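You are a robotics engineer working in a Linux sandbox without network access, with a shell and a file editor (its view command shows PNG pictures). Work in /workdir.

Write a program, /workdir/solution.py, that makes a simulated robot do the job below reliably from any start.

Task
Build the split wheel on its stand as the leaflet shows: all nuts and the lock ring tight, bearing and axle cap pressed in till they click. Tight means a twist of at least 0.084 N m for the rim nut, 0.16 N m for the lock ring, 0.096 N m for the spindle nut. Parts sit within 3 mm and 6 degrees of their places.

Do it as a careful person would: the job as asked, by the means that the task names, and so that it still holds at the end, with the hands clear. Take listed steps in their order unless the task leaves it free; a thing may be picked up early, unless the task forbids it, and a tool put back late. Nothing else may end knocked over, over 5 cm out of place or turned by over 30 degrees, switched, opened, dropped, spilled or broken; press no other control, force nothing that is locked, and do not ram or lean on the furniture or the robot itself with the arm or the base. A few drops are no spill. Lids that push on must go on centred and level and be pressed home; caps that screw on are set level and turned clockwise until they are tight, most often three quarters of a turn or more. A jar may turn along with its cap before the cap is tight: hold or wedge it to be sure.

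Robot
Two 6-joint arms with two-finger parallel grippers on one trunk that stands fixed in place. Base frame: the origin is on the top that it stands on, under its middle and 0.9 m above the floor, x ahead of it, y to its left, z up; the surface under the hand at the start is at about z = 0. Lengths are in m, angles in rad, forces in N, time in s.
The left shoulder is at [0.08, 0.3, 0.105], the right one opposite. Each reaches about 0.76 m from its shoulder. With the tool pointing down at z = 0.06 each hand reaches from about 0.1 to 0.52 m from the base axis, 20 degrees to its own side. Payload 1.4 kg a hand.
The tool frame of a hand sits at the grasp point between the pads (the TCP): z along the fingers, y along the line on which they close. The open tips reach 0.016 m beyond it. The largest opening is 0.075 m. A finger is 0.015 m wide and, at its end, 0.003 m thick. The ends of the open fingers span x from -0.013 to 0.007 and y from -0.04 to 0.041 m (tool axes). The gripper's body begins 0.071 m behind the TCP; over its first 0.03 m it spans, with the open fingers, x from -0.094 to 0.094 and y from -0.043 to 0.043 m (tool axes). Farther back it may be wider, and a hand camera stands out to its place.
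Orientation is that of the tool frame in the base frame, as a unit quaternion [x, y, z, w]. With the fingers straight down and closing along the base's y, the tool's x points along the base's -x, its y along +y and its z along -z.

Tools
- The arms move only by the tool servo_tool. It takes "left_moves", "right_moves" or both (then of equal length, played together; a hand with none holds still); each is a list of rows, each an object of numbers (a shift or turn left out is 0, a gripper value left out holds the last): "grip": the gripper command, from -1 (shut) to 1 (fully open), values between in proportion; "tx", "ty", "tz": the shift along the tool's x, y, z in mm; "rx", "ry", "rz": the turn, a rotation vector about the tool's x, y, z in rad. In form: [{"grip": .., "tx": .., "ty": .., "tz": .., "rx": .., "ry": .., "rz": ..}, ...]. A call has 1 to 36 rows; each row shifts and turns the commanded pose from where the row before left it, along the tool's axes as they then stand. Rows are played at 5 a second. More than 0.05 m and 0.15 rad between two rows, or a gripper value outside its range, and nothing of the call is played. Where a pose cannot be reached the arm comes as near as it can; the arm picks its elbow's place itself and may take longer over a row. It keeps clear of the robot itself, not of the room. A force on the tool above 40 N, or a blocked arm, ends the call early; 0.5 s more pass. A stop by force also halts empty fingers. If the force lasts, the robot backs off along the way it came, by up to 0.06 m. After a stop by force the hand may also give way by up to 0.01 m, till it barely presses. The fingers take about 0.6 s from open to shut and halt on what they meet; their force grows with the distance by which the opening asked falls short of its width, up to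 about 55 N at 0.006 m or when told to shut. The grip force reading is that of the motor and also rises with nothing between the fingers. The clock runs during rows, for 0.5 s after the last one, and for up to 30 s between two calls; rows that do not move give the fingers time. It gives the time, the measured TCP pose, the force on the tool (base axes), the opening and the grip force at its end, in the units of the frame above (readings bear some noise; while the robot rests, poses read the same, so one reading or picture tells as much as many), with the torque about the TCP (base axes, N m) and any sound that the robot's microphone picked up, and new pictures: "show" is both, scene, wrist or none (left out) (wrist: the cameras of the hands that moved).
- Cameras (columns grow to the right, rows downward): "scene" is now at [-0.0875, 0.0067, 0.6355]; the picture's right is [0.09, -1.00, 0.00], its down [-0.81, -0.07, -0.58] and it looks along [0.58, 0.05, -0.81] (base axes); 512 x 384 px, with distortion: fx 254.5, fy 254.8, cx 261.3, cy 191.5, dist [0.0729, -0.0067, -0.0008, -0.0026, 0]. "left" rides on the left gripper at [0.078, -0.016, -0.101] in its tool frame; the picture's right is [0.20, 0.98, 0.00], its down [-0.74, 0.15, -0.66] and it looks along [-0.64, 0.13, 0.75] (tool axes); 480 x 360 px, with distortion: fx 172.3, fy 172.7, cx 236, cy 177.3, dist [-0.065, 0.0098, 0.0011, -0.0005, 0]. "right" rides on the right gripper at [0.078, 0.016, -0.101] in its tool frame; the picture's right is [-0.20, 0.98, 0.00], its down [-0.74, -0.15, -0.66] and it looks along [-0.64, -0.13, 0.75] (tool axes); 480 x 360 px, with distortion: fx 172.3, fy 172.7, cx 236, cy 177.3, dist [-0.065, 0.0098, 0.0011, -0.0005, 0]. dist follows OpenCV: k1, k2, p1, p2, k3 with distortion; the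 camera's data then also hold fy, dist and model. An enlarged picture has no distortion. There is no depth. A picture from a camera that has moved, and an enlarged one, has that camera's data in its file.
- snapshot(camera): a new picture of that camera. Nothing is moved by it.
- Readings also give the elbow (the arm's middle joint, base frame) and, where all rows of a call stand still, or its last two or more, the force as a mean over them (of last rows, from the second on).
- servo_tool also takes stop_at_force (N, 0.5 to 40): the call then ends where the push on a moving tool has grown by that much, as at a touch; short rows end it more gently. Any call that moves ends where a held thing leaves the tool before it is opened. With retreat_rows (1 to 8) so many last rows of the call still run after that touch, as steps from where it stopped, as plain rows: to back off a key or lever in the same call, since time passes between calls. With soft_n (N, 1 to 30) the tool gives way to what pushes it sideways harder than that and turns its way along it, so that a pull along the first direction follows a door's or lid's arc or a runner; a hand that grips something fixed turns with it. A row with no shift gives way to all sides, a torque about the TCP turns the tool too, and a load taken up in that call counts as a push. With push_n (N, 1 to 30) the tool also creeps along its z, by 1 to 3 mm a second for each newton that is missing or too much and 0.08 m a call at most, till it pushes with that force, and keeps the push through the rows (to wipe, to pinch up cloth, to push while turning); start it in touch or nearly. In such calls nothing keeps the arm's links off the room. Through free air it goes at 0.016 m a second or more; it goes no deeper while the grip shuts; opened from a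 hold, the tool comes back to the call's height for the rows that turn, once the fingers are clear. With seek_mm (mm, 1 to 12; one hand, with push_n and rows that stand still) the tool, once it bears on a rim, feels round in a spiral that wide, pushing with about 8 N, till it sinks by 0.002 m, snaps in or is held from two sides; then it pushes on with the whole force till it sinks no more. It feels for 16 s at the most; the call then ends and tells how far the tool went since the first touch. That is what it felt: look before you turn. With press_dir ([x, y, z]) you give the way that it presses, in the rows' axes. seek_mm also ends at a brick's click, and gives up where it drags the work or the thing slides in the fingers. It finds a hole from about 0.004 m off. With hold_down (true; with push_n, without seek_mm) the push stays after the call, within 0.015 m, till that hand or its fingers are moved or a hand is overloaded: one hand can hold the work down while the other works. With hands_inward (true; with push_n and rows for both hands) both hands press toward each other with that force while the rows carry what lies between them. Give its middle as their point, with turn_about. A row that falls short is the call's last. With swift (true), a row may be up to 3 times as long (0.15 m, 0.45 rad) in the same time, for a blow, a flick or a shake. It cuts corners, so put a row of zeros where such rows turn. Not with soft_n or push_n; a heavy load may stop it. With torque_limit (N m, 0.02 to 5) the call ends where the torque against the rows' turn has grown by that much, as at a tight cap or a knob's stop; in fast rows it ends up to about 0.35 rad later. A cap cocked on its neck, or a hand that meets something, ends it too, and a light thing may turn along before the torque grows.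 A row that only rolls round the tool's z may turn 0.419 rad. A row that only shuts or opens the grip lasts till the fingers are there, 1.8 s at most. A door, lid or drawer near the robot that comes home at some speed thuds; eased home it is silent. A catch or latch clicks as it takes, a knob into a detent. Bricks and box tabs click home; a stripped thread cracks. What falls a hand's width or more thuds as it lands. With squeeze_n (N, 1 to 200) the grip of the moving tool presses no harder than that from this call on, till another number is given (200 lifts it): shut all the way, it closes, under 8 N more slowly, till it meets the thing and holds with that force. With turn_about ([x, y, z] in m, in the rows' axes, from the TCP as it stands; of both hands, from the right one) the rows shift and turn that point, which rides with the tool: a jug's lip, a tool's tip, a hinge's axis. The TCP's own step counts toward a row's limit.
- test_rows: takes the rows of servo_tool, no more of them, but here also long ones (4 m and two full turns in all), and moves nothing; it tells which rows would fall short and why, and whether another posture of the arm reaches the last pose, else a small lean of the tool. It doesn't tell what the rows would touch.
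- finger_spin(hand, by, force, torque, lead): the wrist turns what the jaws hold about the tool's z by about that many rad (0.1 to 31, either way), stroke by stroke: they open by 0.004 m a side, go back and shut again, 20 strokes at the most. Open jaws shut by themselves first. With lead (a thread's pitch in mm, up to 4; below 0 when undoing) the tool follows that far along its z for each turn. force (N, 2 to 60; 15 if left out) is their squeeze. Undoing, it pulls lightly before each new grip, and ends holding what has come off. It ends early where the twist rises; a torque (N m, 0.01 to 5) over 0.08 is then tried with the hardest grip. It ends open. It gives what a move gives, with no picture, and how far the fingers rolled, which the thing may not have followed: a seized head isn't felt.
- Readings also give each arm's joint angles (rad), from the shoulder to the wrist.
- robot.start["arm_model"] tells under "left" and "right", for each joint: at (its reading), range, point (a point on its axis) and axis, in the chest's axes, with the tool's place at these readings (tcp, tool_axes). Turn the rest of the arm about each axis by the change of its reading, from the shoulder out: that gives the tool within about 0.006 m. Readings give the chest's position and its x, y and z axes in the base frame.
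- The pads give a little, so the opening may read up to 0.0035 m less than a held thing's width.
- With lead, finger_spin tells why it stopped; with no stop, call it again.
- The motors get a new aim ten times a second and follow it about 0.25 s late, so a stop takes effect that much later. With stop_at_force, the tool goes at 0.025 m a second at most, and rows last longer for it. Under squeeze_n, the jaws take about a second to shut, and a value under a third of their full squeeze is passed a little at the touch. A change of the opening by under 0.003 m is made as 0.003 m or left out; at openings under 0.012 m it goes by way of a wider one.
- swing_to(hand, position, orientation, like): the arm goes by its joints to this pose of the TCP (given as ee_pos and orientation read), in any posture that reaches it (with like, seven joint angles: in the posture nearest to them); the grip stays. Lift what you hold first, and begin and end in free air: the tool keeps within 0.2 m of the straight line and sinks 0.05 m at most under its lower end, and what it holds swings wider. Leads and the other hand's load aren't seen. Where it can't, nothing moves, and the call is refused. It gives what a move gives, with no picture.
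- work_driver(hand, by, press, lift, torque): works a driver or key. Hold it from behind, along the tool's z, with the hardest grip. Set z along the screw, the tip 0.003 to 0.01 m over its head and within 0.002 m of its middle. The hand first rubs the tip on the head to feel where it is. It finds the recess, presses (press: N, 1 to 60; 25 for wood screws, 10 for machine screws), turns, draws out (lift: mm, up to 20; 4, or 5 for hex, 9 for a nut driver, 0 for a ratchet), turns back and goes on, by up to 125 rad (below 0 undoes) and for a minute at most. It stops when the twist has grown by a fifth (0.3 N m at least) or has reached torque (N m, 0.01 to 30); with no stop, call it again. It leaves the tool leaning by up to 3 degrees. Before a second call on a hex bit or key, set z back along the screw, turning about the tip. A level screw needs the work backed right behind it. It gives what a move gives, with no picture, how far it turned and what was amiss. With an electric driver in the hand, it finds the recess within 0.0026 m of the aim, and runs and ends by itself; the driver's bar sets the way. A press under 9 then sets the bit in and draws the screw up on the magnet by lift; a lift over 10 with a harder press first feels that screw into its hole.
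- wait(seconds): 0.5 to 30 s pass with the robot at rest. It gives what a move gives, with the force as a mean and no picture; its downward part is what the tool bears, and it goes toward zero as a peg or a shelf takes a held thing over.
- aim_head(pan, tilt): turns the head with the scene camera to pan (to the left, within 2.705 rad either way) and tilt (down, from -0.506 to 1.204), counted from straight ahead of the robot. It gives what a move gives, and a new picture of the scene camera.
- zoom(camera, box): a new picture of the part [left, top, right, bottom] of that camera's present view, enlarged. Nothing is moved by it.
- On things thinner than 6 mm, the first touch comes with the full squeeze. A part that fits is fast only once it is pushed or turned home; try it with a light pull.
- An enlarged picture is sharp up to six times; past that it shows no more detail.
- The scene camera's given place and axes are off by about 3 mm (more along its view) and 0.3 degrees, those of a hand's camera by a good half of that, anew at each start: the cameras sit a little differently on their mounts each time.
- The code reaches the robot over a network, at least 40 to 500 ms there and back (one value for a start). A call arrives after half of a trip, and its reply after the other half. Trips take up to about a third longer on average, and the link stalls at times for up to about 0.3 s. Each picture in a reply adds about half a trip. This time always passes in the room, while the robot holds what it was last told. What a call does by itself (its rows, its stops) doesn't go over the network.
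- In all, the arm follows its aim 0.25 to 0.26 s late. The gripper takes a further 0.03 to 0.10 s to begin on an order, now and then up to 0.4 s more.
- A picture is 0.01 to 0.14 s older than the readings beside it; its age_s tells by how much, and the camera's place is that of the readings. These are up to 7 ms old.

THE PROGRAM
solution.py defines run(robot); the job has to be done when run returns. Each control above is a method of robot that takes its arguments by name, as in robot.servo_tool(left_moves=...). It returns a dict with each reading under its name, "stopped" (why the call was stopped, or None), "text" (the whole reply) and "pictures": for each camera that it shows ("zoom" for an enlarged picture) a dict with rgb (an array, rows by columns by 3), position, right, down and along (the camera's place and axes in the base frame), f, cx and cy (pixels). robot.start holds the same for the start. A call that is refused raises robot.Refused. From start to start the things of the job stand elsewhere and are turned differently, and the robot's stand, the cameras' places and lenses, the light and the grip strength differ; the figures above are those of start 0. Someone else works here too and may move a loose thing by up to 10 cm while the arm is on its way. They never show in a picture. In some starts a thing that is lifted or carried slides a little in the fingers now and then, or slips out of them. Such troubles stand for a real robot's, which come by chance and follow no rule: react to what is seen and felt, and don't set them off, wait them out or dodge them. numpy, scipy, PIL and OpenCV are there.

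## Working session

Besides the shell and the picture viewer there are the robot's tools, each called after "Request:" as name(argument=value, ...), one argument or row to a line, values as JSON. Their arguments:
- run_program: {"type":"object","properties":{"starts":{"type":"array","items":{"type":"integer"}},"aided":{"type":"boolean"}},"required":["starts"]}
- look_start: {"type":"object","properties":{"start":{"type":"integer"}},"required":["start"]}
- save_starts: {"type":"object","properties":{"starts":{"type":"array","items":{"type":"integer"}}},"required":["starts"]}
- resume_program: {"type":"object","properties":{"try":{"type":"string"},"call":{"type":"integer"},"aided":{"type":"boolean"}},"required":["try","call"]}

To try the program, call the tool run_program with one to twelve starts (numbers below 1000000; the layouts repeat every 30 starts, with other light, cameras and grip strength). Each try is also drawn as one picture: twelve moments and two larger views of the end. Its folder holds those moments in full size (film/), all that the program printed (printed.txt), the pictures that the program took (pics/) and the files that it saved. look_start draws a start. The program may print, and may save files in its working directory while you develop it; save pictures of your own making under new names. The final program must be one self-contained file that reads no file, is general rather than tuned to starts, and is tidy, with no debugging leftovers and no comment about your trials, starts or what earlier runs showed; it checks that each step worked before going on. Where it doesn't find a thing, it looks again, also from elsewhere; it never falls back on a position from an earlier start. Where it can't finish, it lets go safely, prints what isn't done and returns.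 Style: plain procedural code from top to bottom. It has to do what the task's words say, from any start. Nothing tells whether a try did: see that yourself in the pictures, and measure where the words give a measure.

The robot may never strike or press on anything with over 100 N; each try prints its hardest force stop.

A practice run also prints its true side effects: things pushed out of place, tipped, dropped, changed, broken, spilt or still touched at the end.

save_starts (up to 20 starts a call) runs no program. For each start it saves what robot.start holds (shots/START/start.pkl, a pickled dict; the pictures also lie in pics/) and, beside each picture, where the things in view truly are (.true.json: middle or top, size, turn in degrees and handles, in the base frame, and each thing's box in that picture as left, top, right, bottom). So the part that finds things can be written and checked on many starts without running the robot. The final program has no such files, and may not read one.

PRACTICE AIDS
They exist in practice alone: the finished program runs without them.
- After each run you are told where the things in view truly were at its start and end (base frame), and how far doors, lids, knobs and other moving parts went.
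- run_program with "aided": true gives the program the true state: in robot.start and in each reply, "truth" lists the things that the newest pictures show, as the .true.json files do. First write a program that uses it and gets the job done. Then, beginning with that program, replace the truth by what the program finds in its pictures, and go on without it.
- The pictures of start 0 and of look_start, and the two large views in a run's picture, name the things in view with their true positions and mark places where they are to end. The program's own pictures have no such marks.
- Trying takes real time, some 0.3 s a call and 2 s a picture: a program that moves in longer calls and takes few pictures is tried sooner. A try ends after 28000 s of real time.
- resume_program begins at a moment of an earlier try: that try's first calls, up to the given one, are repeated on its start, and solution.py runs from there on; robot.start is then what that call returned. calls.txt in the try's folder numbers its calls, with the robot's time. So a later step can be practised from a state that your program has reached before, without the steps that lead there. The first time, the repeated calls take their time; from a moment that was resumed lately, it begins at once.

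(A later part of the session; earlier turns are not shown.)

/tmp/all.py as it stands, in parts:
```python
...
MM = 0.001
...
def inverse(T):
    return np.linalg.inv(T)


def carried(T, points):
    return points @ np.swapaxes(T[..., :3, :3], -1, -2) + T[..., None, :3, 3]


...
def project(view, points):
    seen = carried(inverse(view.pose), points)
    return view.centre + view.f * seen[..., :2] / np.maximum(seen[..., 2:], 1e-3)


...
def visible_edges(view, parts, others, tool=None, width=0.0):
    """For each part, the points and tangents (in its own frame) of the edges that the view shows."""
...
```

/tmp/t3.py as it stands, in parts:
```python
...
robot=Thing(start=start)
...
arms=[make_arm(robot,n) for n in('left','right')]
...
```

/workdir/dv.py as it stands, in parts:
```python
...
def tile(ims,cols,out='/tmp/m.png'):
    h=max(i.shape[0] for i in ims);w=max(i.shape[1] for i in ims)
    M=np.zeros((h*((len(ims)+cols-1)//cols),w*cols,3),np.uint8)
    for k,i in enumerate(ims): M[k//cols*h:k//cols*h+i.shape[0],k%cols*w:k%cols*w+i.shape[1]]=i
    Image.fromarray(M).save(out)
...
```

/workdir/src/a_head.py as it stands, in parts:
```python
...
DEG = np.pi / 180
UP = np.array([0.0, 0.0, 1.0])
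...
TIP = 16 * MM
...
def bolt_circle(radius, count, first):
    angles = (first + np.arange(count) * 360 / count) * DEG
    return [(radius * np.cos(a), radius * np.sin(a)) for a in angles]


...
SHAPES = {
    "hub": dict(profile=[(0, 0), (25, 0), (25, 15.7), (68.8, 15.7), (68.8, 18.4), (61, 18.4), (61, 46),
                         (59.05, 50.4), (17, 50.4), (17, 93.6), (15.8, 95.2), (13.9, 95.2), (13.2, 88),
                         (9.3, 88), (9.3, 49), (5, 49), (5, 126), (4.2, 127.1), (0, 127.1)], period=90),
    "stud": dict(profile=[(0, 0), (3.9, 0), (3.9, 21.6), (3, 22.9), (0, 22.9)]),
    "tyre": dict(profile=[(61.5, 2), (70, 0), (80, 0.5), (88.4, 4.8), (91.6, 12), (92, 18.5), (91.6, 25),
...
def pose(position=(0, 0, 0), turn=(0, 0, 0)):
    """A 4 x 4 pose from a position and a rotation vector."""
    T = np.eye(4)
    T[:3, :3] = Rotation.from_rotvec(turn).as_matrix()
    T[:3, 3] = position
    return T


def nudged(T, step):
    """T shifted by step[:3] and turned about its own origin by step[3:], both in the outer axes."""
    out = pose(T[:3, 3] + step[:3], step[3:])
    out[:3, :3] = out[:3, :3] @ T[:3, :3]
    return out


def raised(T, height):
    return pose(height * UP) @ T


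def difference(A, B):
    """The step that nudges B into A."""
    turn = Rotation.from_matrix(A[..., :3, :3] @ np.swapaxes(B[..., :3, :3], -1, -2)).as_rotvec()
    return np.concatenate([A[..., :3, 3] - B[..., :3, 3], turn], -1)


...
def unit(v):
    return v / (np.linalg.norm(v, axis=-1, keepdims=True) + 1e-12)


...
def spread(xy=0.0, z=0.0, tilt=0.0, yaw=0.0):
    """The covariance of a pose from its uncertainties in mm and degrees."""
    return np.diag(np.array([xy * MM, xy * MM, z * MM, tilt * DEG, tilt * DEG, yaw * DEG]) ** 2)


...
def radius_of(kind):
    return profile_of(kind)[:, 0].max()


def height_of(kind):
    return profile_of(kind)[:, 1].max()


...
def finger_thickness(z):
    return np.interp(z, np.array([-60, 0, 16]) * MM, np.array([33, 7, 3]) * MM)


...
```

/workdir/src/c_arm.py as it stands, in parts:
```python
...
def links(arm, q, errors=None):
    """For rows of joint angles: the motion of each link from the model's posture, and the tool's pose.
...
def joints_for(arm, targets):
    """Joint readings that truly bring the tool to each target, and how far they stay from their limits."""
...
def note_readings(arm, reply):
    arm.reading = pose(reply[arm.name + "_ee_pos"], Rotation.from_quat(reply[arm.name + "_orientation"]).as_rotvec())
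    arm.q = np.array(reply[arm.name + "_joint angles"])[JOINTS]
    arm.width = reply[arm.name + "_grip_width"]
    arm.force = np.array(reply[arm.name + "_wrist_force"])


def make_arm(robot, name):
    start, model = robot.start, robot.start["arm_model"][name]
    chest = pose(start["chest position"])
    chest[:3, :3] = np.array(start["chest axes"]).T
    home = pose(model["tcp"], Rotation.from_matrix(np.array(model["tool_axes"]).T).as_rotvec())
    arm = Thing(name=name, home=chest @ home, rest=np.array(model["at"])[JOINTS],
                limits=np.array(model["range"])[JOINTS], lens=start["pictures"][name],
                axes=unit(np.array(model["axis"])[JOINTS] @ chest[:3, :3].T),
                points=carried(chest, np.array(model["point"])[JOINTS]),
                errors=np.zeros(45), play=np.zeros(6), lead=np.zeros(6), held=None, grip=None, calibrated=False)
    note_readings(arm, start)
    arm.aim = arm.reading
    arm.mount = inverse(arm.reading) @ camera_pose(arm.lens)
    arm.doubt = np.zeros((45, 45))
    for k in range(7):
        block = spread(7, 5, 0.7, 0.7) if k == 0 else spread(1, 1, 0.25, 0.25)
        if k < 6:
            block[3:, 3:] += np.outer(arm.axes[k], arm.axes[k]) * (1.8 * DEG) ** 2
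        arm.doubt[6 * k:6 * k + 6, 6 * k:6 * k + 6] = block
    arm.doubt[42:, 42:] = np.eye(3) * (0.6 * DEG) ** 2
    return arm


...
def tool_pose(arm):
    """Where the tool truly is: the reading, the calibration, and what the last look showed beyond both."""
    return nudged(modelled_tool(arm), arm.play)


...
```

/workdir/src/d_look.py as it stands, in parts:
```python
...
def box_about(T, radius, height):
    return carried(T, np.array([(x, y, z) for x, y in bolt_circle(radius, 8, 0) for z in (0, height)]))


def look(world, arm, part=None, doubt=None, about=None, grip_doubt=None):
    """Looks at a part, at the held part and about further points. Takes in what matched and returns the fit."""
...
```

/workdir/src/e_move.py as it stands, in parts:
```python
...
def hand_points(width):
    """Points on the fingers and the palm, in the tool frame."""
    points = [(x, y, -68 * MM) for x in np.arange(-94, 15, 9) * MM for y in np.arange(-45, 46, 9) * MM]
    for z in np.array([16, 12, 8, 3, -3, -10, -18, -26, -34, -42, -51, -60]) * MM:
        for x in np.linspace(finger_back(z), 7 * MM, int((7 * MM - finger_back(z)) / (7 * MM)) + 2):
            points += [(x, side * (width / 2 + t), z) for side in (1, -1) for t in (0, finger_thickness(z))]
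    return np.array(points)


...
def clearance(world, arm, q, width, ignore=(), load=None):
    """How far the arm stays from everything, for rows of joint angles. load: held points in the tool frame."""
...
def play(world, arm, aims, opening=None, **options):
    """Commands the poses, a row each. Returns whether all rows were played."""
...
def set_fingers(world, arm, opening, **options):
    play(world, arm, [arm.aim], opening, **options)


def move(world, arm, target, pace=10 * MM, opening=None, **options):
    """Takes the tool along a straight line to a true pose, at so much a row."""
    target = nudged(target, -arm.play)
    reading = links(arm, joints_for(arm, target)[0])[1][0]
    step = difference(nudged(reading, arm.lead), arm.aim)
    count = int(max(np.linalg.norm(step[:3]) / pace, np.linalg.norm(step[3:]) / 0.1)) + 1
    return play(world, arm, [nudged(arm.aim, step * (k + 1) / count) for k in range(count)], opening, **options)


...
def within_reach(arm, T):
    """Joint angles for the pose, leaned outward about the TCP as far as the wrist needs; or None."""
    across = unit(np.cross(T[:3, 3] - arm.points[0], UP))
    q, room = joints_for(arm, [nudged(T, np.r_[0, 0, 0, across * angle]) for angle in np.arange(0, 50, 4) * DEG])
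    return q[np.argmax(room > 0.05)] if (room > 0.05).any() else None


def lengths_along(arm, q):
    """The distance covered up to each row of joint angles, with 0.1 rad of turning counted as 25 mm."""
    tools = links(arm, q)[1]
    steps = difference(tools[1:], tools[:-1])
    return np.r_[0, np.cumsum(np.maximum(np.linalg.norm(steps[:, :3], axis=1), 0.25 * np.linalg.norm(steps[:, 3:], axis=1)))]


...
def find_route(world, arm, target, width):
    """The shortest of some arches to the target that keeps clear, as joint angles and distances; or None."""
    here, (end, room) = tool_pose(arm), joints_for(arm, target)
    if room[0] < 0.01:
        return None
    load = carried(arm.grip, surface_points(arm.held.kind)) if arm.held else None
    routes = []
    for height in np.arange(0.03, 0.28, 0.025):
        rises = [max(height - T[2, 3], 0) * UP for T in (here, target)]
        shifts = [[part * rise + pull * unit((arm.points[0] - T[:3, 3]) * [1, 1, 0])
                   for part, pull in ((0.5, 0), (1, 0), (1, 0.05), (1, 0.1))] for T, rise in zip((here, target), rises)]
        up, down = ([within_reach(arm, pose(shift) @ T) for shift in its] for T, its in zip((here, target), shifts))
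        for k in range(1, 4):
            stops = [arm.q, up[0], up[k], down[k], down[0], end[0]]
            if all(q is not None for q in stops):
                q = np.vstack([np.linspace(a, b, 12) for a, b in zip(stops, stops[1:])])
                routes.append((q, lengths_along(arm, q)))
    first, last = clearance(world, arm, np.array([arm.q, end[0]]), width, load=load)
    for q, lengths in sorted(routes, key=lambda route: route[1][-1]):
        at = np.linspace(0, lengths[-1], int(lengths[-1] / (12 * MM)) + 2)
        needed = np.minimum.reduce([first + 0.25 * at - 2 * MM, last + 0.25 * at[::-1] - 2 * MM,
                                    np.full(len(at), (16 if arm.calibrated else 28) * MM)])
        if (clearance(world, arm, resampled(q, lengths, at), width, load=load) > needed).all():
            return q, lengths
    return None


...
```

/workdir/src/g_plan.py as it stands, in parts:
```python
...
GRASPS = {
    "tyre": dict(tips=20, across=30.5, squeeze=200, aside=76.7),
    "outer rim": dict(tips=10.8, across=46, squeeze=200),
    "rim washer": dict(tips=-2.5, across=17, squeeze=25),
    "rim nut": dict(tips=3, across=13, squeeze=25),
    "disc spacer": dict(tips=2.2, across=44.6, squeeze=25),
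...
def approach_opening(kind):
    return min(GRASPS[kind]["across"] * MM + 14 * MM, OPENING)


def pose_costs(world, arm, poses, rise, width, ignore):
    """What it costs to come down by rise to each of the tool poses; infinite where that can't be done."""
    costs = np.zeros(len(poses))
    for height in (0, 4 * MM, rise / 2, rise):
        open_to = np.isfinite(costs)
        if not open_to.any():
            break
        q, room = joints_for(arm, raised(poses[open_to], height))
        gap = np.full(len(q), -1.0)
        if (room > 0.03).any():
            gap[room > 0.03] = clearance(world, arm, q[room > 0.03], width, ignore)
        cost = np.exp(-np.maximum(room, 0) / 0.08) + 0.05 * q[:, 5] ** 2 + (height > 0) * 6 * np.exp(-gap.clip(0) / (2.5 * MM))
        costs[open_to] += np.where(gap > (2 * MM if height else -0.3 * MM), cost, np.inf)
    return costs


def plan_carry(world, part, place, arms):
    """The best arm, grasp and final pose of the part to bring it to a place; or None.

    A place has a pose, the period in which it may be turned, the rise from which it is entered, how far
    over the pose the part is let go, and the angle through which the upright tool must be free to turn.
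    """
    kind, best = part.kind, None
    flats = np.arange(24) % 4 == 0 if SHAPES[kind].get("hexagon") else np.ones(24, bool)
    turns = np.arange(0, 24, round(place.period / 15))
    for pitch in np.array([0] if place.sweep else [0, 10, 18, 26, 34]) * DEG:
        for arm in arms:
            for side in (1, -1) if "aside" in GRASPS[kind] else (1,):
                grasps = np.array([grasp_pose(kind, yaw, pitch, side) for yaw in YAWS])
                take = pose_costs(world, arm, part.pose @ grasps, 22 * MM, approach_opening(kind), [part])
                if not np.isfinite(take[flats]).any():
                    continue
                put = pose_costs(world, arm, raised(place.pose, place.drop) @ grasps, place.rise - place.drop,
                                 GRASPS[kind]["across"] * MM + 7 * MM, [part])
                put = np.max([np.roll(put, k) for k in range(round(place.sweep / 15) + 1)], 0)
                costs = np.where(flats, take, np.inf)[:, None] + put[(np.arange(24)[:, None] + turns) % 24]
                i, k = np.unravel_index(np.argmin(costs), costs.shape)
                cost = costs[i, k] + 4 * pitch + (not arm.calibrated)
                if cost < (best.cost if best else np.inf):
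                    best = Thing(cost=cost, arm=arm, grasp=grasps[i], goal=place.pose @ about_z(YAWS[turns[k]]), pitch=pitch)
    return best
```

```bash
cd /workdir && cat > /tmp/t4.py <<'EOF'
exec(open('/workdir/dv.py').read())
ims=[]
for k,name in ((0,'right'),(1,'right'),(2,'left')):
    start=pickle.load(open(f'/workdir/shots/{k}/start.pkl','rb'))
    arm=make_arm(Thing(start=start),name)
    p=start['pictures'][name]
    im=cv2.resize((255*(p['rgb']/255.)**0.55).astype(np.uint8),None,fx=3,fy=3,interpolation=cv2.INTER_CUBIC)
    K=np.array([[p['f'],0,p['cx']],[0,p['fy'],p['cy']],[0,0,1]])
    def px(P):
        s=carried(inverse(arm.mount),np.array(P)*MM)
        return (cv2.projectPoints(s,np.zeros(3),np.zeros(3),K,np.array(p['dist'],float))[0][:,0]*3+1).astype(int)
    for side in (1,-1):
        for z in range(10,-81,-10):
            for t in (0,10,20,30):
                u=px([(7,side*(37.5+t),z)])[0];cv2.circle(im,tuple(u),2,(255,0,0) if t else (0,255,0),-1)
            cv2.putText(im,str(z),tuple(px([(7,side*37.5,z)])[0]),0,0.4,(255,255,0))
    ims.append(im[380:])
tile(ims[:2],1)
EOF
python3 /tmp/t4.py
```

```text
(no output)
```

View /tmp/m.png

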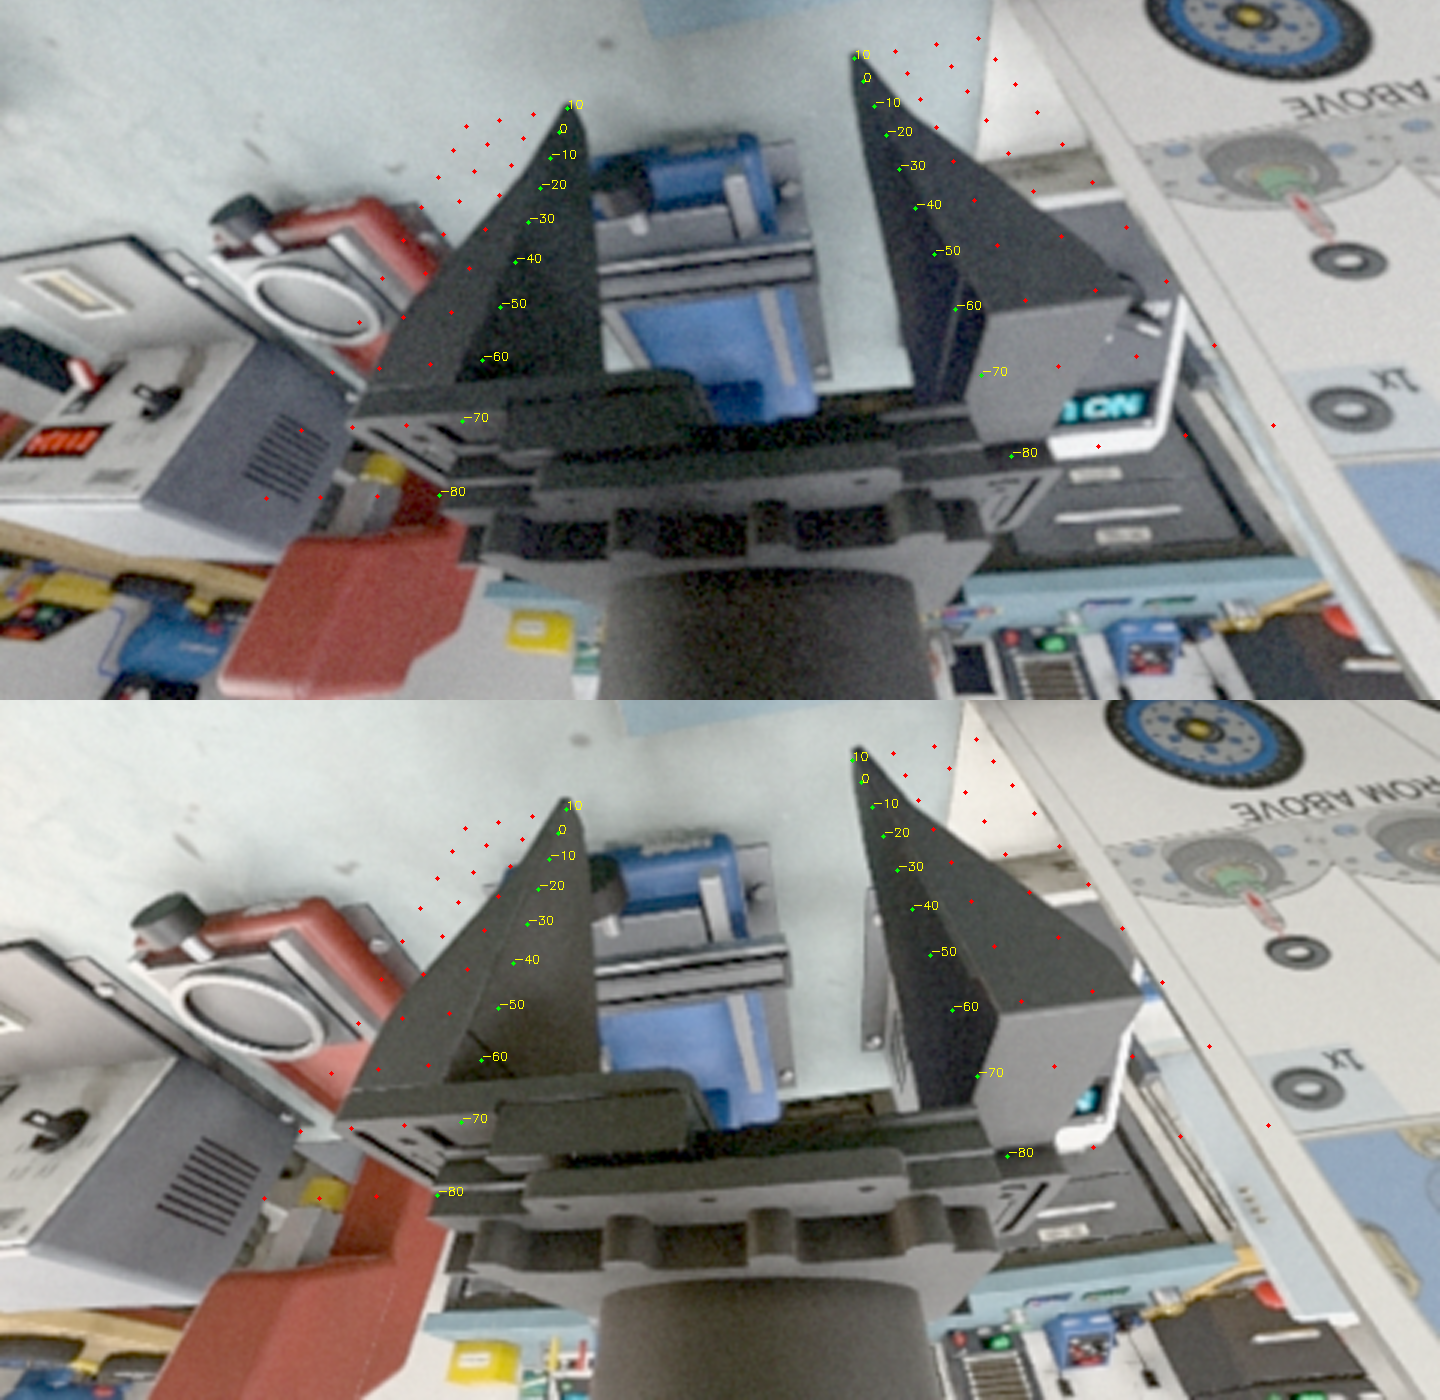

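```bash
cd /workdir && python3 - <<'EOF'
s=open('src/a_head.py').read()
s=s.replace("np.array([-60, 0, 16]) * MM, np.array([33, 7, 3]) * MM","np.array([-60, -20, 16]) * MM, np.array([27, 10, 3]) * MM")
open('src/a_head.py','w').write(s)
s=open('src/e_move.py').read()
old=s[s.index("def move(world"):s.index("def lengths_along")]
new='''def within_reach(arm, T, margin=0.05):
    """Joint angles for the pose, leaned outward about the fingertips as far as the wrist needs; or None."""
    across, tips = unit(np.cross(T[:3, 3] - arm.points[0], UP)), pose(TIP * UP)
    leans = np.r_[0:4:0.4, 4:50:4] * DEG
    q, room = joints_for(arm, np.array([nudged(T @ tips, np.r_[0, 0, 0, across * a]) for a in leans]) @ inverse(tips))
    return q[np.argmax(room > margin)] if (room > margin).any() else None


def move(world, arm, target, pace=10 * MM, opening=None, **options):
    """Takes the tool along a straight line to a true pose, at so much a row. Returns whether it got there."""
    q = within_reach(arm, nudged(target, -arm.play), 0.015)
    if q is None:
        return False
    step = difference(nudged(links(arm, q)[1][0], arm.lead), arm.aim)
    count = int(max(np.linalg.norm(step[:3]) / pace, np.linalg.norm(step[3:]) / 0.1)) + 1
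    return play(world, arm, [nudged(arm.aim, step * (k + 1) / count) for k in range(count)], opening, **options)


def trim(arm):
    """Notes how far the command must lead the tool; for use in free air."""
    arm.lead = difference(arm.aim, arm.reading)


'''
s=s.replace(old,new)
s=s.replace('''    here, (end, room) = tool_pose(arm), joints_for(arm, target)
    if room[0] < 0.01:
        return None
''','''    here, end = tool_pose(arm), within_reach(arm, target, 0.03)
    if end is None:
        return None
''').replace("down[0], end[0]]","down[0], end]").replace("np.array([arm.q, end[0]])","np.array([arm.q, end])")
s=s.replace("(x, y, -68 * MM)","(x, y, -64 * MM)")
open('src/e_move.py','w').write(s)
s=open('src/g_plan.py').read()
s=s.replace("[0, 10, 18, 26, 34]","[0, 10, 18, 26, 34, 42]")
s=s.replace('''        gap = np.full(len(q), -1.0)
        if (room > 0.03).any():
            gap[room > 0.03] = clearance(world, arm, q[room > 0.03], width, ignore)
''','''        gap, reached = np.full(len(q), -1.0), room > (-0.08 if height else -0.04)
        if reached.any():
            gap[reached] = clearance(world, arm, q[reached], width, ignore)
''').replace("np.exp(-np.maximum(room, 0) / 0.08)","np.exp(-np.maximum(room, -0.1) / 0.06)")
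open('src/g_plan.py','w').write(s)
EOF
cat > src/h_work.py <<'EOF'


# ---------------------------------------------------------------- picking and placing

def held_pose(arm):
    return tool_pose(arm) @ arm.grip


def pick(world, part, plan):
    """Takes the part. Returns whether it is held."""
    arm, kind = plan.arm, part.kind
    rise = 22 * MM + max(height_of(kind) - GRASPS[kind]["tips"] * MM - 8 * MM, 0)
    if not travel(world, arm, raised(part.pose @ plan.grasp, rise), approach_opening(kind)):
        return False
    yaw = "period" in SHAPES[kind]
    if not look(world, arm, part, spread(3, 0.3, 0, 6 * yaw)).seen:
        return False
    for height in (rise - 16 * MM, 0):
        trim(arm)
        move(world, arm, raised(part.pose @ plan.grasp, height), 6 * MM)
        if not look(world, arm, part, spread(0.7, 0.3, 0, 2 * yaw)).seen:
            return False
    for _ in range(3):
        miss = difference(part.pose @ plan.grasp, tool_pose(arm))
        if np.abs(miss[:3]).max() < 0.6 * MM:
            break
        trim(arm)
        move(world, arm, part.pose @ plan.grasp)
    set_fingers(world, arm, 0, squeeze_n=GRASPS[kind]["squeeze"])
    if abs(arm.width - (GRASPS[kind]["across"] - 1.5) * MM) > 3 * MM:
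        return False
    arm.held, arm.grip = part, inverse(tool_pose(arm)) @ part.pose
    if "aside" not in GRASPS[kind]:
        arm.grip[1, 3] = 0
    move(world, arm, raised(tool_pose(arm), rise), 5 * MM)
    return look(world, arm, grip_doubt=spread(0.8, 0.6, 1.5, 3 * yaw)).holding


def line_up(world, arm, target, about, tolerance):
    """Brings the held part to a pose in free air, looking till it is there. Returns whether it is."""
    yaw = "period" in SHAPES[arm.held.kind]
    for _ in range(6):
        if not look(world, arm, about=about, grip_doubt=spread(0.5, 0.3, 0.7, 1.5 * yaw)).holding:
            return False
        miss = difference(target, held_pose(arm))
        if np.hypot(miss[0], miss[1]) < tolerance and abs(miss[2]) < 1.5 * MM:
            return True
        trim(arm)
        move(world, arm, target @ inverse(arm.grip), 6 * MM)
    return True


def let_go(world, arm, clear):
    """Opens the fingers a little and lifts their tips to the given height."""
    part = arm.held
    part.pose, arm.held = held_pose(arm), None
    set_fingers(world, arm, GRASPS[part.kind]["across"] * MM + 7 * MM)
    T = tool_pose(arm)
    move(world, arm, raised(T, max(clear + TIP - T[2, 3], 8 * MM)), 8 * MM)
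EOF
cat > devtail.py <<'EOF'


# ================================================================ dev only
import pickle, time, traceback, base64, zlib
np.set_printoptions(precision=2, suppress=True, linewidth=190)
STARTS={254.5:0,219.5:1,217.9:2,213.0:3,194.9:4,206.7:5,206.9:6,235.1:7,207.9:8,193.5:9,185.2:10,240.7:11,200.6:12,196.0:13,199.0:14,206.4:15,207.2:16,198.5:17,216.7:18,244.1:19}
TRUE=[('hub',.314,.092,.009),('tyre',.324,.294,.009),('disc spacer',.244,-.01,.009),('lock ring',.244,-.08,.009),('hub bearing',.308,-.022,.009),('axle spacer',.308,-.07,.009),('wide washer',.23,.176,.018),('spindle nut',.219,.114,.009),('spacer tube',.24,-.158,.009),('axle cap',.402,.186,.009),('outer rim',.352,-.178,.009),('brake rotor',.262,-.279,.019)]+[('rim washer',x,.422,.018) for x in(.272,.312,.352,.392)]+[('rim nut',x,y,.009) for x in(.36,.402) for y in(-.018,-.062)]
D=Thing(calls=0,time=0.0,n=0,file=None,last=None,truth={},world=None)
def mmdeg(x): return np.r_[x[:3]*1000,np.degrees(x[3:])]
def log(*a):
    if D.file is None: D.file=open('log.txt','a')
    print('%4d %6.1f'%(D.calls,D.time),*a,file=D.file,flush=True)
class Spy:
    def __init__(s,robot): s._r=robot; s.start=robot.start; s.Refused=robot.Refused
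    def __getattr__(s,name):
        f=getattr(s._r,name)
        def call(**k):
            r=f(**k);D.calls+=1;D.time=r.get('time',D.time);D.last=r
            if name in('zoom','snapshot'):
                D.picture=list(r['pictures'].values())[0]
                if 'truth' in r: D.truth=r['truth']
                return r
            hand=k.get('hand') or ('left' if 'left_moves' in k else 'right' if 'right_moves' in k else 'left')
            rows=k.get(hand+'_moves',[])
            extra=[l for l in r['text'].split('\n') if not l.startswith(('left_','right_','time','chest','head')) and l.strip()]
            log('  >',name,hand[0],len(rows),{a:b for a,b in k.items() if not a.endswith('moves') and a!='hand'} or '','F',np.array(r[hand+'_wrist_force']),'Tq',np.array(r[hand+'_torque']),'w %.1f'%(r[hand+'_grip_width']*1000),'gf',r[hand+'_gripper_force'],'z %.1f'%(1000*r[hand+'_ee_pos'][2]),'q5,7',np.array(r[hand+'_joint angles'])[[4,6]],r['stopped'] or '',' | '.join(extra)[:400])
            return r
        return call
def draw(view,fit,arm,text=''):
    im=view.rgb.astype(np.uint8).copy();fits=list(fit.of.values())
    held=[Thing(kind=arm.held.kind,pose=fit.tool.pose@fit.grip.pose)] if fit.grip else []
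    for f,(on,_) in zip(fits+held,visible_edges(view,fits+held,[],fit.tool.pose,arm.width)):
        uv=np.rint(project(view,carried(f.pose,on))).astype(int)
        im[uv[:,1],uv[:,0]]=(0,255,0) if held and f is held[0] else (255,0,255)
    cv2.putText(im,text,(3,24),0,0.4,(255,255,0),1)
    return im
def frozen(world):
    r=world.robot;world.robot=None;b=pickle.dumps(world);world.robot=r;return b
_match_view=match_view
def match_view(world,arm,view,wanted=(),grip_doubt=None):
    os_state=(frozen(world),arm.name,D.picture,[([p is w for p in world.parts].index(True),d) for w,d in wanted],grip_doubt)
    t=time.process_time();fit=_match_view(world,arm,view,wanted,grip_doubt);t=time.process_time()-t
    pickle.dump(os_state,open('v%04d.pkl'%D.calls,'wb'))
    s='look f=%d m=%.2f n=%d dtool %s sd %s'%(view.f,fit.match,fit.count,mmdeg(difference(fit.tool.pose,tool_pose(arm))),np.sqrt(np.diag(fit.tool.left))[:3]*1000)
    for p,_ in wanted:
        f=fit.of[id(p)];s+=' | %s m=%.2f n=%d d %s'%(p.kind,f.match,f.count,mmdeg(difference(f.pose,p.pose)))
    if fit.grip: s+=' | held m=%.2f n=%d d %s'%(fit.grip.match,fit.grip.count,mmdeg(difference(fit.grip.pose,arm.grip)))
    log(s,'%.1fs'%t)
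    cv2.imwrite('v%04d.jpg'%D.calls,draw(view,fit,arm,'%d %.2f'%(D.calls,fit.match))[...,::-1],[1,92])
    return fit
_move=move
def move(world,arm,target,*a,**k):
    before=mmdeg(difference(target,tool_pose(arm)));ok=_move(world,arm,target,*a,**k)
    log('move',before,'miss',mmdeg(difference(target,tool_pose(arm))),'lag',mmdeg(difference(arm.aim,arm.reading))[:3],'' if ok else 'STOPPED');return ok
_travel=travel
def travel(world,arm,target,*a,**k):
    t=time.process_time();ok=_travel(world,arm,target,*a,**k)
    log('travel',arm.name,target[:3,3]*1000,'miss',mmdeg(difference(target,tool_pose(arm))),'' if ok else 'FAILED','%.1fs'%(time.process_time()-t));return ok
_calibrate_mount=calibrate_mount
def calibrate_mount(world,arm):
    m=arm.mount;ok=_calibrate_mount(world,arm);pickle.dump((D.picture,m,arm.width,arm.reading),open('tips%04d.pkl'%D.calls,'wb'))
    log('mount',arm.name,ok,(arm.mount-m)[:3,3]*1000);return ok
def checkpoint(world,tag):
    log('CHECKPOINT',tag);open('cp%04d.pkl'%D.calls,'wb').write(frozen(world))
def true_world(robot):
    world=Thing(robot=robot,parts=[Thing(kind=k,pose=pose(p),state='loose',doubt=spread(0.2,0.1,0,0.1)) for k,*p in TRUE])
    world.hub=world.parts[0];world.hub.doubt=spread()
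    world.leaflet=Thing(pose=pose((0.428+0.15*np.tan(12*DEG),0.029,0.15),(0,12*DEG,0)),size=np.array([0.004,0.42,0.307]))
    world.arms=[make_arm(robot,n) for n in('left','right')]
    return world
def truth_of(kind):
    T=D.truth
    things=T['things'] if isinstance(T,dict) and 'things' in T else T
    return [(np.array(t['centre'])*1000,t.get('tilt'),t.get('yaw')) for t in things if kind in t['name']]
EOF
cat > exp1.py <<'EOF'
def P(world,seat,top,xy=(0,0),period=15,drop=0,sweep=0,entry=None):
    return Thing(pose=world.hub.pose@pose((*xy,seat*MM)),rise=(top+6-seat)*MM,entry=((entry or top)-seat)*MM,top=(top-seat)*MM,period=period,drop=drop*MM,sweep=sweep)
def down(p,yaw,pitch=0): return pose(p,(0,0,yaw))@pose(turn=(0,np.pi-pitch,0))
def carry(world,kind,place,index=0,stop_at=None):
    part=[p for p in world.parts if p.kind==kind and p.state=='loose'][index]
    checkpoint(world,kind)
    plan=plan_carry(world,part,place,world.arms[:1]);arm=plan.arm
    log('PLAN',kind,arm.name,plan.cost,plan.pitch/DEG)
    assert pick(world,part,plan),'pick'
    log('grip',mmdeg(difference(arm.grip,inverse(plan.grasp))),'true',truth_of(kind),held_pose(arm)[:3,3]*1000)
    assert travel(world,arm,raised(plan.goal,place.rise)@inverse(arm.grip)),'travel'
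    about=lambda h:box_about(raised(plan.goal,h-15*MM),max(radius_of(kind),20*MM),15*MM)
    assert line_up(world,arm,raised(plan.goal,place.rise),about(place.top),1*MM),'line'
    trim(arm);move(world,arm,raised(plan.goal,place.entry+2.5*MM)@inverse(arm.grip),6*MM)
    assert line_up(world,arm,raised(plan.goal,place.entry+2.5*MM),about(place.entry),0.4*MM),'line'
    log('lined',mmdeg(difference(held_pose(arm),plan.goal)),truth_of(kind))
    checkpoint(world,kind+' lined')
    trim(arm)
    end=place.drop if stop_at is None else stop_at*MM
    for h in sorted({max(place.entry-4*MM,end),end},reverse=True):
        move(world,arm,raised(plan.goal,h)@inverse(arm.grip),3*MM)
        look(world,arm,about=about(h),grip_doubt=spread(0.7,0.7,1,0))
        log('down',h*1000,mmdeg(difference(held_pose(arm),plan.goal)),truth_of(kind))
        if held_pose(arm)[2,3]-plan.goal[2,3]>h+2.5*MM: break
    return arm,part,plan
def release(world,arm,part,place):
    let_go(world,arm,place.pose[2,3]+place.top+8*MM);part.state='fitted'
    part.pose=nudged(place.pose,np.r_[0,0,0,0,0,0])
    fit=look(world,arm,part,spread(0.5,4,1,2))
    log('RESULT',part.kind,fit.seen,mmdeg(difference(part.pose,place.pose)),truth_of(part.kind))
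def spin(world,arm,**k):
    r=world.robot.finger_spin(hand=arm.name,**k);note_readings(arm,r);arm.aim=arm.reading;arm.lead=np.zeros(6)
    log('spun',r['text'][-300:].replace('\n',' | '),tool_pose(arm)[:3,3]*1000)
def run(robot):
    S=STARTS[round(robot.start['pictures']['scene']['f'],1)]
    world=true_world(Spy(robot));left,right=world.arms
    try:
        travel(world,right,down((0.17,-0.47,0.17),-1.0,0.15));calibrate_mount(world,right)
        travel(world,left,down((0.17,0.47,0.15),1.0,0.15));calibrate_mount(world,left)
        for p,yaw in(((0.27,0.27,0.15),-0.3),((0.25,0.14,0.17),-0.8)):
            travel(world,left,down(p,yaw,0.15));look(world,left,about=box_about(pose((p[0]+0.05,p[1]-0.03,0.01)),0.1,0.05))
        left.calibrated=True
        studs=bolt_circle(.05,4,45)
        if S==0:
            for kind,place in [('tyre',P(world,18.4,127,drop=13,entry=50.4)),('outer rim',P(world,50.4,127,period=90,entry=95.2)),('rim washer',P(world,59.4,73.3,studs[1],drop=3.5))]:
                arm,part,plan=carry(world,kind,place);release(world,arm,part,place)
        if S==1:
            place=P(world,61.4,73.3,studs[1],sweep=1)
            arm,part,plan=carry(world,'rim nut',place,stop_at=10)
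            checkpoint(world,'spin')
            for by in (1.5,3.1,6.3):
                spin(world,arm,by=by,lead=1.25)
                if arm.held: part.pose=held_pose(arm);arm.held=None
                look(world,arm,part,spread(1,2,2,20));log('nut',mmdeg(difference(part.pose,place.pose)),truth_of('rim nut'))
        if S==2:
            for kind,place in [('spacer tube',P(world,49,127,drop=18.5)),('hub bearing',P(world,87,127,drop=6))]:
                arm,part,plan=carry(world,kind,place);release(world,arm,part,place)
        if S==3:
            T=down((0.324,0.294,0.009+0.016),0)
            travel(world,left,raised(T,0.04),0);look(world,left,about=box_about(pose((0.324,0.294,0.01)),0.09,0.03))
            move(world,left,raised(T,0.004));look(world,left,about=box_about(pose((0.324,0.294,0.01)),0.09,0.03));trim(left)
            for h in (3,2,1,0,-1,-2,-3,-4,-5,-6,-3,0,3,6): move(world,left,raised(T,h*MM))
            for dx in (0.5,1,1.5,2,3,2,1.5,1,0.5,0): move(world,left,pose((dx*MM,0,0.006))@T)
            for dx in (0.5,1,1.5,2,3,2,1.5,1,0.5,0): move(world,left,pose((0,dx*MM,0.006))@T)
            move(world,left,raised(T,0.04))
            place=P(world,86.4,127,sweep=1,entry=95.2)
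            arm,part,plan=carry(world,'lock ring',place,stop_at=6)
            checkpoint(world,'spin')
            for by in (1.5,3.1,6.3):
                spin(world,arm,by=by,lead=1.0)
                if arm.held: part.pose=held_pose(arm);arm.held=None
                look(world,arm,part,spread(1,2,2,0));log('nut',mmdeg(difference(part.pose,place.pose)),truth_of('lock ring'))
    except Exception:
        log(traceback.format_exc());print(traceback.format_exc()[-600:])
    checkpoint(world,'end')
EOF
cat > mk.sh <<'EOF'
#!/bin/bash
# usage: mk.sh [files...]  -> solution.py = src/*.py + files
cd /workdir && cat src/*.py "$@" > solution.py && python3 -m py_compile solution.py && rm -rf __pycache__ && wc -l solution.py
EOF
chmod +x mk.sh; ./mk.sh devtail.py exp1.py; python3 /tmp/t3.py 1
```

```text
1093 solution.py
tyre         [0.32 0.29] left cost 1.6 pitch 10 yaw 15 [ 0.84 -0.01] -> -15 [1.39 0.18] [0.33 0.17] 1.5s
outer rim    [ 0.35 -0.18] left cost 2.0 pitch 26 yaw -45 [0.97 0.23] -> -45 [ 1.03 -0.1 ] [0.31 0.1 ] 1.0s
rim washer   [0.27 0.42] left cost 1.4 pitch 0 yaw 30 [0.94 0.  ] -> -45 [ 1.31 -0.22] [0.35 0.13] 0.6s
rim washer   [0.31 0.42] left cost 1.5 pitch 0 yaw 30 [0.97 0.06] -> 30 [1.23 1.05] [0.28 0.13] 0.5s
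rim washer   [0.35 0.42] left cost 1.3 pitch 0 yaw 30 [1.02 0.11] -> -45 [1.3  0.05] [0.28 0.06] 0.5s
rim washer   [0.39 0.42] left cost 1.6 pitch 0 yaw 15 [ 1.08 -0.08] -> -75 [ 1.39 -0.55] [0.35 0.06] 0.5s
rim nut      [ 0.36 -0.02] left cost 3.0 pitch 0 yaw -120 [ 1.22 -1.19] -> -45 [ 1.34 -0.22] [0.35 0.13] 0.1s
rim nut      [ 0.36 -0.06] left cost 2.5 pitch 0 yaw -120 [ 1.37 -1.13] -> 15 [1.25 0.82] [0.28 0.13] 0.2s
rim nut [ 0.4  -0.02] none
rim nut [ 0.4  -0.06] none
disc spacer  [ 0.24 -0.01] left cost 1.8 pitch 10 yaw -105 [ 0.9  -0.77] -> -45 [ 1.33 -0.09] [0.31 0.09] 1.0s
brake rotor  [ 0.26 -0.28] right cost 1.8 pitch 18 yaw 0 [0.74 0.11] -> 60 [ 1.48 -0.05] [0.31 0.09] 0.6s
lock ring    [ 0.24 -0.08] left cost 1.9 pitch 0 yaw -60 [1.27 0.07] -> -120 [ 1.49 -1.28] [0.31 0.09] 0.2s
spacer tube  [ 0.24 -0.16] left cost 2.2 pitch 18 yaw -75 [ 1.03 -0.11] -> -45 [ 1.27 -0.1 ] [0.31 0.09] 1.0s
hub bearing  [ 0.31 -0.02] left cost 2.6 pitch 0 yaw -90 [ 1.18 -0.6 ] -> 45 [1.49 1.34] [0.31 0.09] 0.6s
axle spacer  [ 0.31 -0.07] left cost 1.9 pitch 10 yaw -60 [ 1.04 -0.06] -> -45 [ 1.33 -0.09] [0.31 0.09] 1.1s
wide washer  [0.23 0.18] left cost 2.0 pitch 18 yaw -45 [ 0.7  -0.16] -> -45 [ 1.14 -0.1 ] [0.31 0.09] 0.7s
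spindle nut [0.22 0.11] none
axle cap     [0.4  0.19] left cost 4.6 pitch 42 yaw -45 [ 0.16 -0.47] -> -45 [ 0.66 -0.1 ] [0.31 0.1 ] 0.2s
```

Request:
run_program(
  starts=[0,1,2,3],
  aided=true,
)

```text
start 0: the program ran to its end; ended at 84 s after 60 calls; force stops 0; side effects: wheel rim is still touched; picture: runs/009_start0/film.png
truly, at the start (base frame, m): solid tyre middle [0.324, 0.294, 0.028], turned -90.0 degrees; outer rim middle [0.352, -0.178, 0.019], turned -90.0 degrees; rim washer middle [0.272, 0.422, 0.019], turned -90.0 degrees; rim washer middle [0.312, 0.422, 0.019], turned -90.0 degrees; rim washer middle [0.352, 0.422, 0.019], turned -90.0 degrees; disc spacer middle [0.244, -0.01, 0.013], turned -90.0 degrees; brake rotor middle [0.262, -0.279, 0.024], turned -90.0 degrees; spacer tube middle [0.24, -0.158, 0.028], turned -90.0 degrees; axle spacer middle [0.308, -0.07, 0.014], turned -90.0 degrees; wide washer middle [0.23, 0.176, 0.02], turned -90.0 degrees; rim nut middle [0.36, -0.018, 0.014], turned -90.0 degrees; rim nut middle [0.36, -0.062, 0.014], turned -90.0 degrees; rim nut middle [0.402, -0.018, 0.014], turned -90.0 degrees; rim nut middle [0.402, -0.062, 0.014], turned -90.0 degrees; lock ring middle [0.244, -0.08, 0.014], turned -90.0 degrees; hub bearing middle [0.308, -0.022, 0.013], turned -90.0 degrees
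truly, at the end (base frame, m): solid tyre middle [0.314, 0.092, 0.047], turned -87.0 degrees; outer rim middle [0.31, 0.094, 0.139], turned -100.0 degrees; rim washer middle [0.272, 0.422, 0.019], turned -90.0 degrees; rim washer middle [0.312, 0.422, 0.019], turned -90.0 degrees; rim washer middle [0.352, 0.422, 0.019], turned -90.0 degrees; disc spacer middle [0.244, -0.01, 0.013], turned -90.0 degrees; brake rotor middle [0.262, -0.279, 0.024], turned -90.0 degrees; spacer tube middle [0.24, -0.158, 0.028], turned -90.0 degrees; axle spacer middle [0.308, -0.07, 0.014], turned -90.0 degrees; wide washer middle [0.23, 0.176, 0.02], turned -90.0 degrees; rim nut middle [0.36, -0.018, 0.014], turned -90.0 degrees; rim nut middle [0.36, -0.062, 0.014], turned -90.0 degrees; rim nut middle [0.402, -0.018, 0.014], turned -90.0 degrees; rim nut middle [0.402, -0.062, 0.014], turned -90.0 degrees; lock ring middle [0.244, -0.08, 0.014], turned -90.0 degrees; hub bearing middle [0.308, -0.022, 0.013], turned -90.0 degrees
Traceback (most recent call last):
  File "solution.py", line 1064, in run
    arm,part,plan=carry(world,kind,place);release(world,arm,part,place)
                  ~~~~~^^^^^^^^^^^^^^^^^^
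  File "solution.py", line 1031, in carry
    assert line_up(world,arm,raised(plan.goal,place.rise),about(place.top),1*MM),'line'
           ~~~~~~~^^^^^^^^^^^^^^^^^^^^^^^^^^^^^^^^^^^^^^^^^^^^^^^^^^^^^^^^^^^^^^
AssertionError: line

start 1: the program ran to its end; ended at 115 s after 35 calls; force stops 0; side effects: none; picture: runs/009_start1/film.png
truly, at the start (base frame, m): solid tyre middle [0.324, 0.294, 0.028], turned -90.0 degrees; outer rim middle [0.352, -0.178, 0.019], turned -90.0 degrees; rim washer middle [0.272, 0.422, 0.019], turned -90.0 degrees; rim washer middle [0.312, 0.422, 0.019], turned -90.0 degrees; rim washer middle [0.352, 0.422, 0.019], turned -90.0 degrees; disc spacer middle [0.244, -0.01, 0.013], turned -90.0 degrees; brake rotor middle [0.262, -0.279, 0.024], turned -90.0 degrees; spacer tube middle [0.24, -0.158, 0.028], turned -90.0 degrees; axle spacer middle [0.308, -0.07, 0.014], turned -90.0 degrees; wide washer middle [0.23, 0.176, 0.02], turned -90.0 degrees; rim nut middle [0.36, -0.018, 0.014], turned -90.0 degrees; rim nut middle [0.36, -0.062, 0.014], turned -90.0 degrees; rim nut middle [0.402, -0.018, 0.014], turned -90.0 degrees; rim nut middle [0.402, -0.062, 0.014], turned -90.0 degrees; lock ring middle [0.244, -0.08, 0.014], turned -90.0 degrees; hub bearing middle [0.308, -0.022, 0.013], turned -90.0 degrees
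truly, at the end (base frame, m): solid tyre middle [0.324, 0.294, 0.028], turned -90.0 degrees; outer rim middle [0.352, -0.178, 0.019], turned -90.0 degrees; rim washer middle [0.272, 0.422, 0.019], turned -90.0 degrees; rim washer middle [0.312, 0.422, 0.019], turned -90.0 degrees; rim washer middle [0.352, 0.422, 0.019], turned -90.0 degrees; disc spacer middle [0.244, -0.01, 0.013], turned -90.0 degrees; brake rotor middle [0.262, -0.279, 0.024], turned -90.0 degrees; spacer tube middle [0.24, -0.158, 0.028], turned -90.0 degrees; axle spacer middle [0.308, -0.07, 0.014], turned -90.0 degrees; wide washer middle [0.23, 0.176, 0.02], turned -90.0 degrees; rim nut middle [0.279, 0.128, 0.082], turned 16.0 degrees; rim nut middle [0.402, -0.018, 0.014], turned -90.0 degrees; lock ring middle [0.244, -0.08, 0.014], turned -90.0 degrees; hub bearing middle [0.308, -0.022, 0.013], turned -90.0 degrees; spindle nut middle [0.219, 0.114, 0.014], turned -90.0 degrees; axle cap middle [0.402, 0.186, 0.016], turned -90.0 degrees

start 2: the program ran to its end; ended at 82 s after 59 calls; force stops 0; side effects: wheel bearing is still touched; picture: runs/009_start2/film.png
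truly, at the start (base frame, m): solid tyre middle [0.324, 0.294, 0.028], turned -90.0 degrees; outer rim middle [0.352, -0.178, 0.019], turned -90.0 degrees; rim washer middle [0.272, 0.422, 0.019], turned -90.0 degrees; rim washer middle [0.312, 0.422, 0.019], turned -90.0 degrees; rim washer middle [0.352, 0.422, 0.019], turned -90.0 degrees; rim washer middle [0.392, 0.422, 0.019], turned -90.0 degrees; disc spacer middle [0.244, -0.01, 0.013], turned -90.0 degrees; brake rotor middle [0.262, -0.279, 0.024], turned -90.0 degrees; spacer tube middle [0.24, -0.158, 0.028], turned -90.0 degrees; axle spacer middle [0.308, -0.07, 0.014], turned -90.0 degrees; wide washer middle [0.23, 0.176, 0.02], turned -90.0 degrees; rim nut middle [0.36, -0.062, 0.014], turned -90.0 degrees; rim nut middle [0.402, -0.018, 0.014], turned -90.0 degrees; rim nut middle [0.402, -0.062, 0.014], turned -90.0 degrees; lock ring middle [0.244, -0.08, 0.014], turned -90.0 degrees; hub bearing middle [0.308, -0.022, 0.013], turned -90.0 degrees
truly, at the end (base frame, m): solid tyre middle [0.324, 0.294, 0.028], turned -90.0 degrees; outer rim middle [0.352, -0.178, 0.019], turned -90.0 degrees; rim washer middle [0.272, 0.422, 0.019], turned -90.0 degrees; rim washer middle [0.312, 0.422, 0.019], turned -90.0 degrees; rim washer middle [0.352, 0.422, 0.019], turned -90.0 degrees; rim washer middle [0.392, 0.422, 0.019], turned -90.0 degrees; disc spacer middle [0.244, -0.01, 0.013], turned -90.0 degrees; brake rotor middle [0.262, -0.279, 0.024], turned -90.0 degrees; axle spacer middle [0.308, -0.07, 0.014], turned -90.0 degrees; wide washer middle [0.23, 0.176, 0.02], turned -90.0 degrees; rim nut middle [0.36, -0.018, 0.014], turned -90.0 degrees; rim nut middle [0.36, -0.062, 0.014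], turned -90.0 degrees; rim nut middle [0.402, -0.018, 0.014], turned -90.0 degrees; rim nut middle [0.402, -0.062, 0.014], turned -90.0 degrees; lock ring middle [0.244, -0.08, 0.014], turned -90.0 degrees; hub bearing middle [0.305, -0.022, 0.031], turned -90.0 degrees
Traceback (most recent call last):
  File "solution.py", line 1075, in run
    arm,part,plan=carry(world,kind,place);release(world,arm,part,place)
                  ~~~~~^^^^^^^^^^^^^^^^^^
  File "solution.py", line 1027, in carry
    assert pick(world,part,plan),'pick'
           ~~~~^^^^^^^^^^^^^^^^^
AssertionError: pick

start 3: the program ran to its end; ended at 152 s after 75 calls; force stops 0; side effects: none; picture: runs/009_start3/film.png
truly, at the start (base frame, m): solid tyre middle [0.324, 0.294, 0.028], turned -90.0 degrees; outer rim middle [0.352, -0.178, 0.019], turned -90.0 degrees; rim washer middle [0.272, 0.422, 0.019], turned -90.0 degrees; rim washer middle [0.312, 0.422, 0.019], turned -90.0 degrees; rim washer middle [0.352, 0.422, 0.019], turned -90.0 degrees; disc spacer middle [0.244, -0.01, 0.013], turned -90.0 degrees; brake rotor middle [0.262, -0.279, 0.024], turned -90.0 degrees; spacer tube middle [0.24, -0.158, 0.028], turned -90.0 degrees; axle spacer middle [0.308, -0.07, 0.014], turned -90.0 degrees; wide washer middle [0.23, 0.176, 0.02], turned -90.0 degrees; rim nut middle [0.36, -0.062, 0.014], turned -90.0 degrees; rim nut middle [0.402, -0.018, 0.014], turned -90.0 degrees; rim nut middle [0.402, -0.062, 0.014], turned -90.0 degrees; lock ring middle [0.244, -0.08, 0.014], turned -90.0 degrees; hub bearing middle [0.308, -0.022, 0.013], turned -90.0 degrees; spindle nut middle [0.219, 0.114, 0.014], turned -90.0 degrees
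truly, at the end (base frame, m): solid tyre middle [0.288, 0.313, 0.028], turned -91.0 degrees; outer rim middle [0.352, -0.178, 0.019], turned -90.0 degrees; rim washer middle [0.272, 0.422, 0.019], turned -90.0 degrees; rim washer middle [0.312, 0.422, 0.019], turned -90.0 degrees; rim washer middle [0.352, 0.422, 0.019], turned -90.0 degrees; disc spacer middle [0.244, -0.01, 0.013], turned -90.0 degrees; brake rotor middle [0.262, -0.279, 0.024], turned -90.0 degrees; spacer tube middle [0.24, -0.158, 0.028], turned -90.0 degrees; axle spacer middle [0.308, -0.07, 0.014], turned -90.0 degrees; wide washer middle [0.23, 0.176, 0.02], turned -90.0 degrees; rim nut middle [0.402, -0.018, 0.014], turned -90.0 degrees; lock ring middle [0.314, 0.092, 0.102], turned 85.0 degrees; hub bearing middle [0.308, -0.022, 0.013], turned -90.0 degrees; spindle nut middle [0.219, 0.114, 0.014], turned -90.0 degrees; axle cap middle [0.402, 0.186, 0.016], turned -90.0 degrees; inner rim middle [0.314, 0.092, 0.075], turned -91.0 degrees
```

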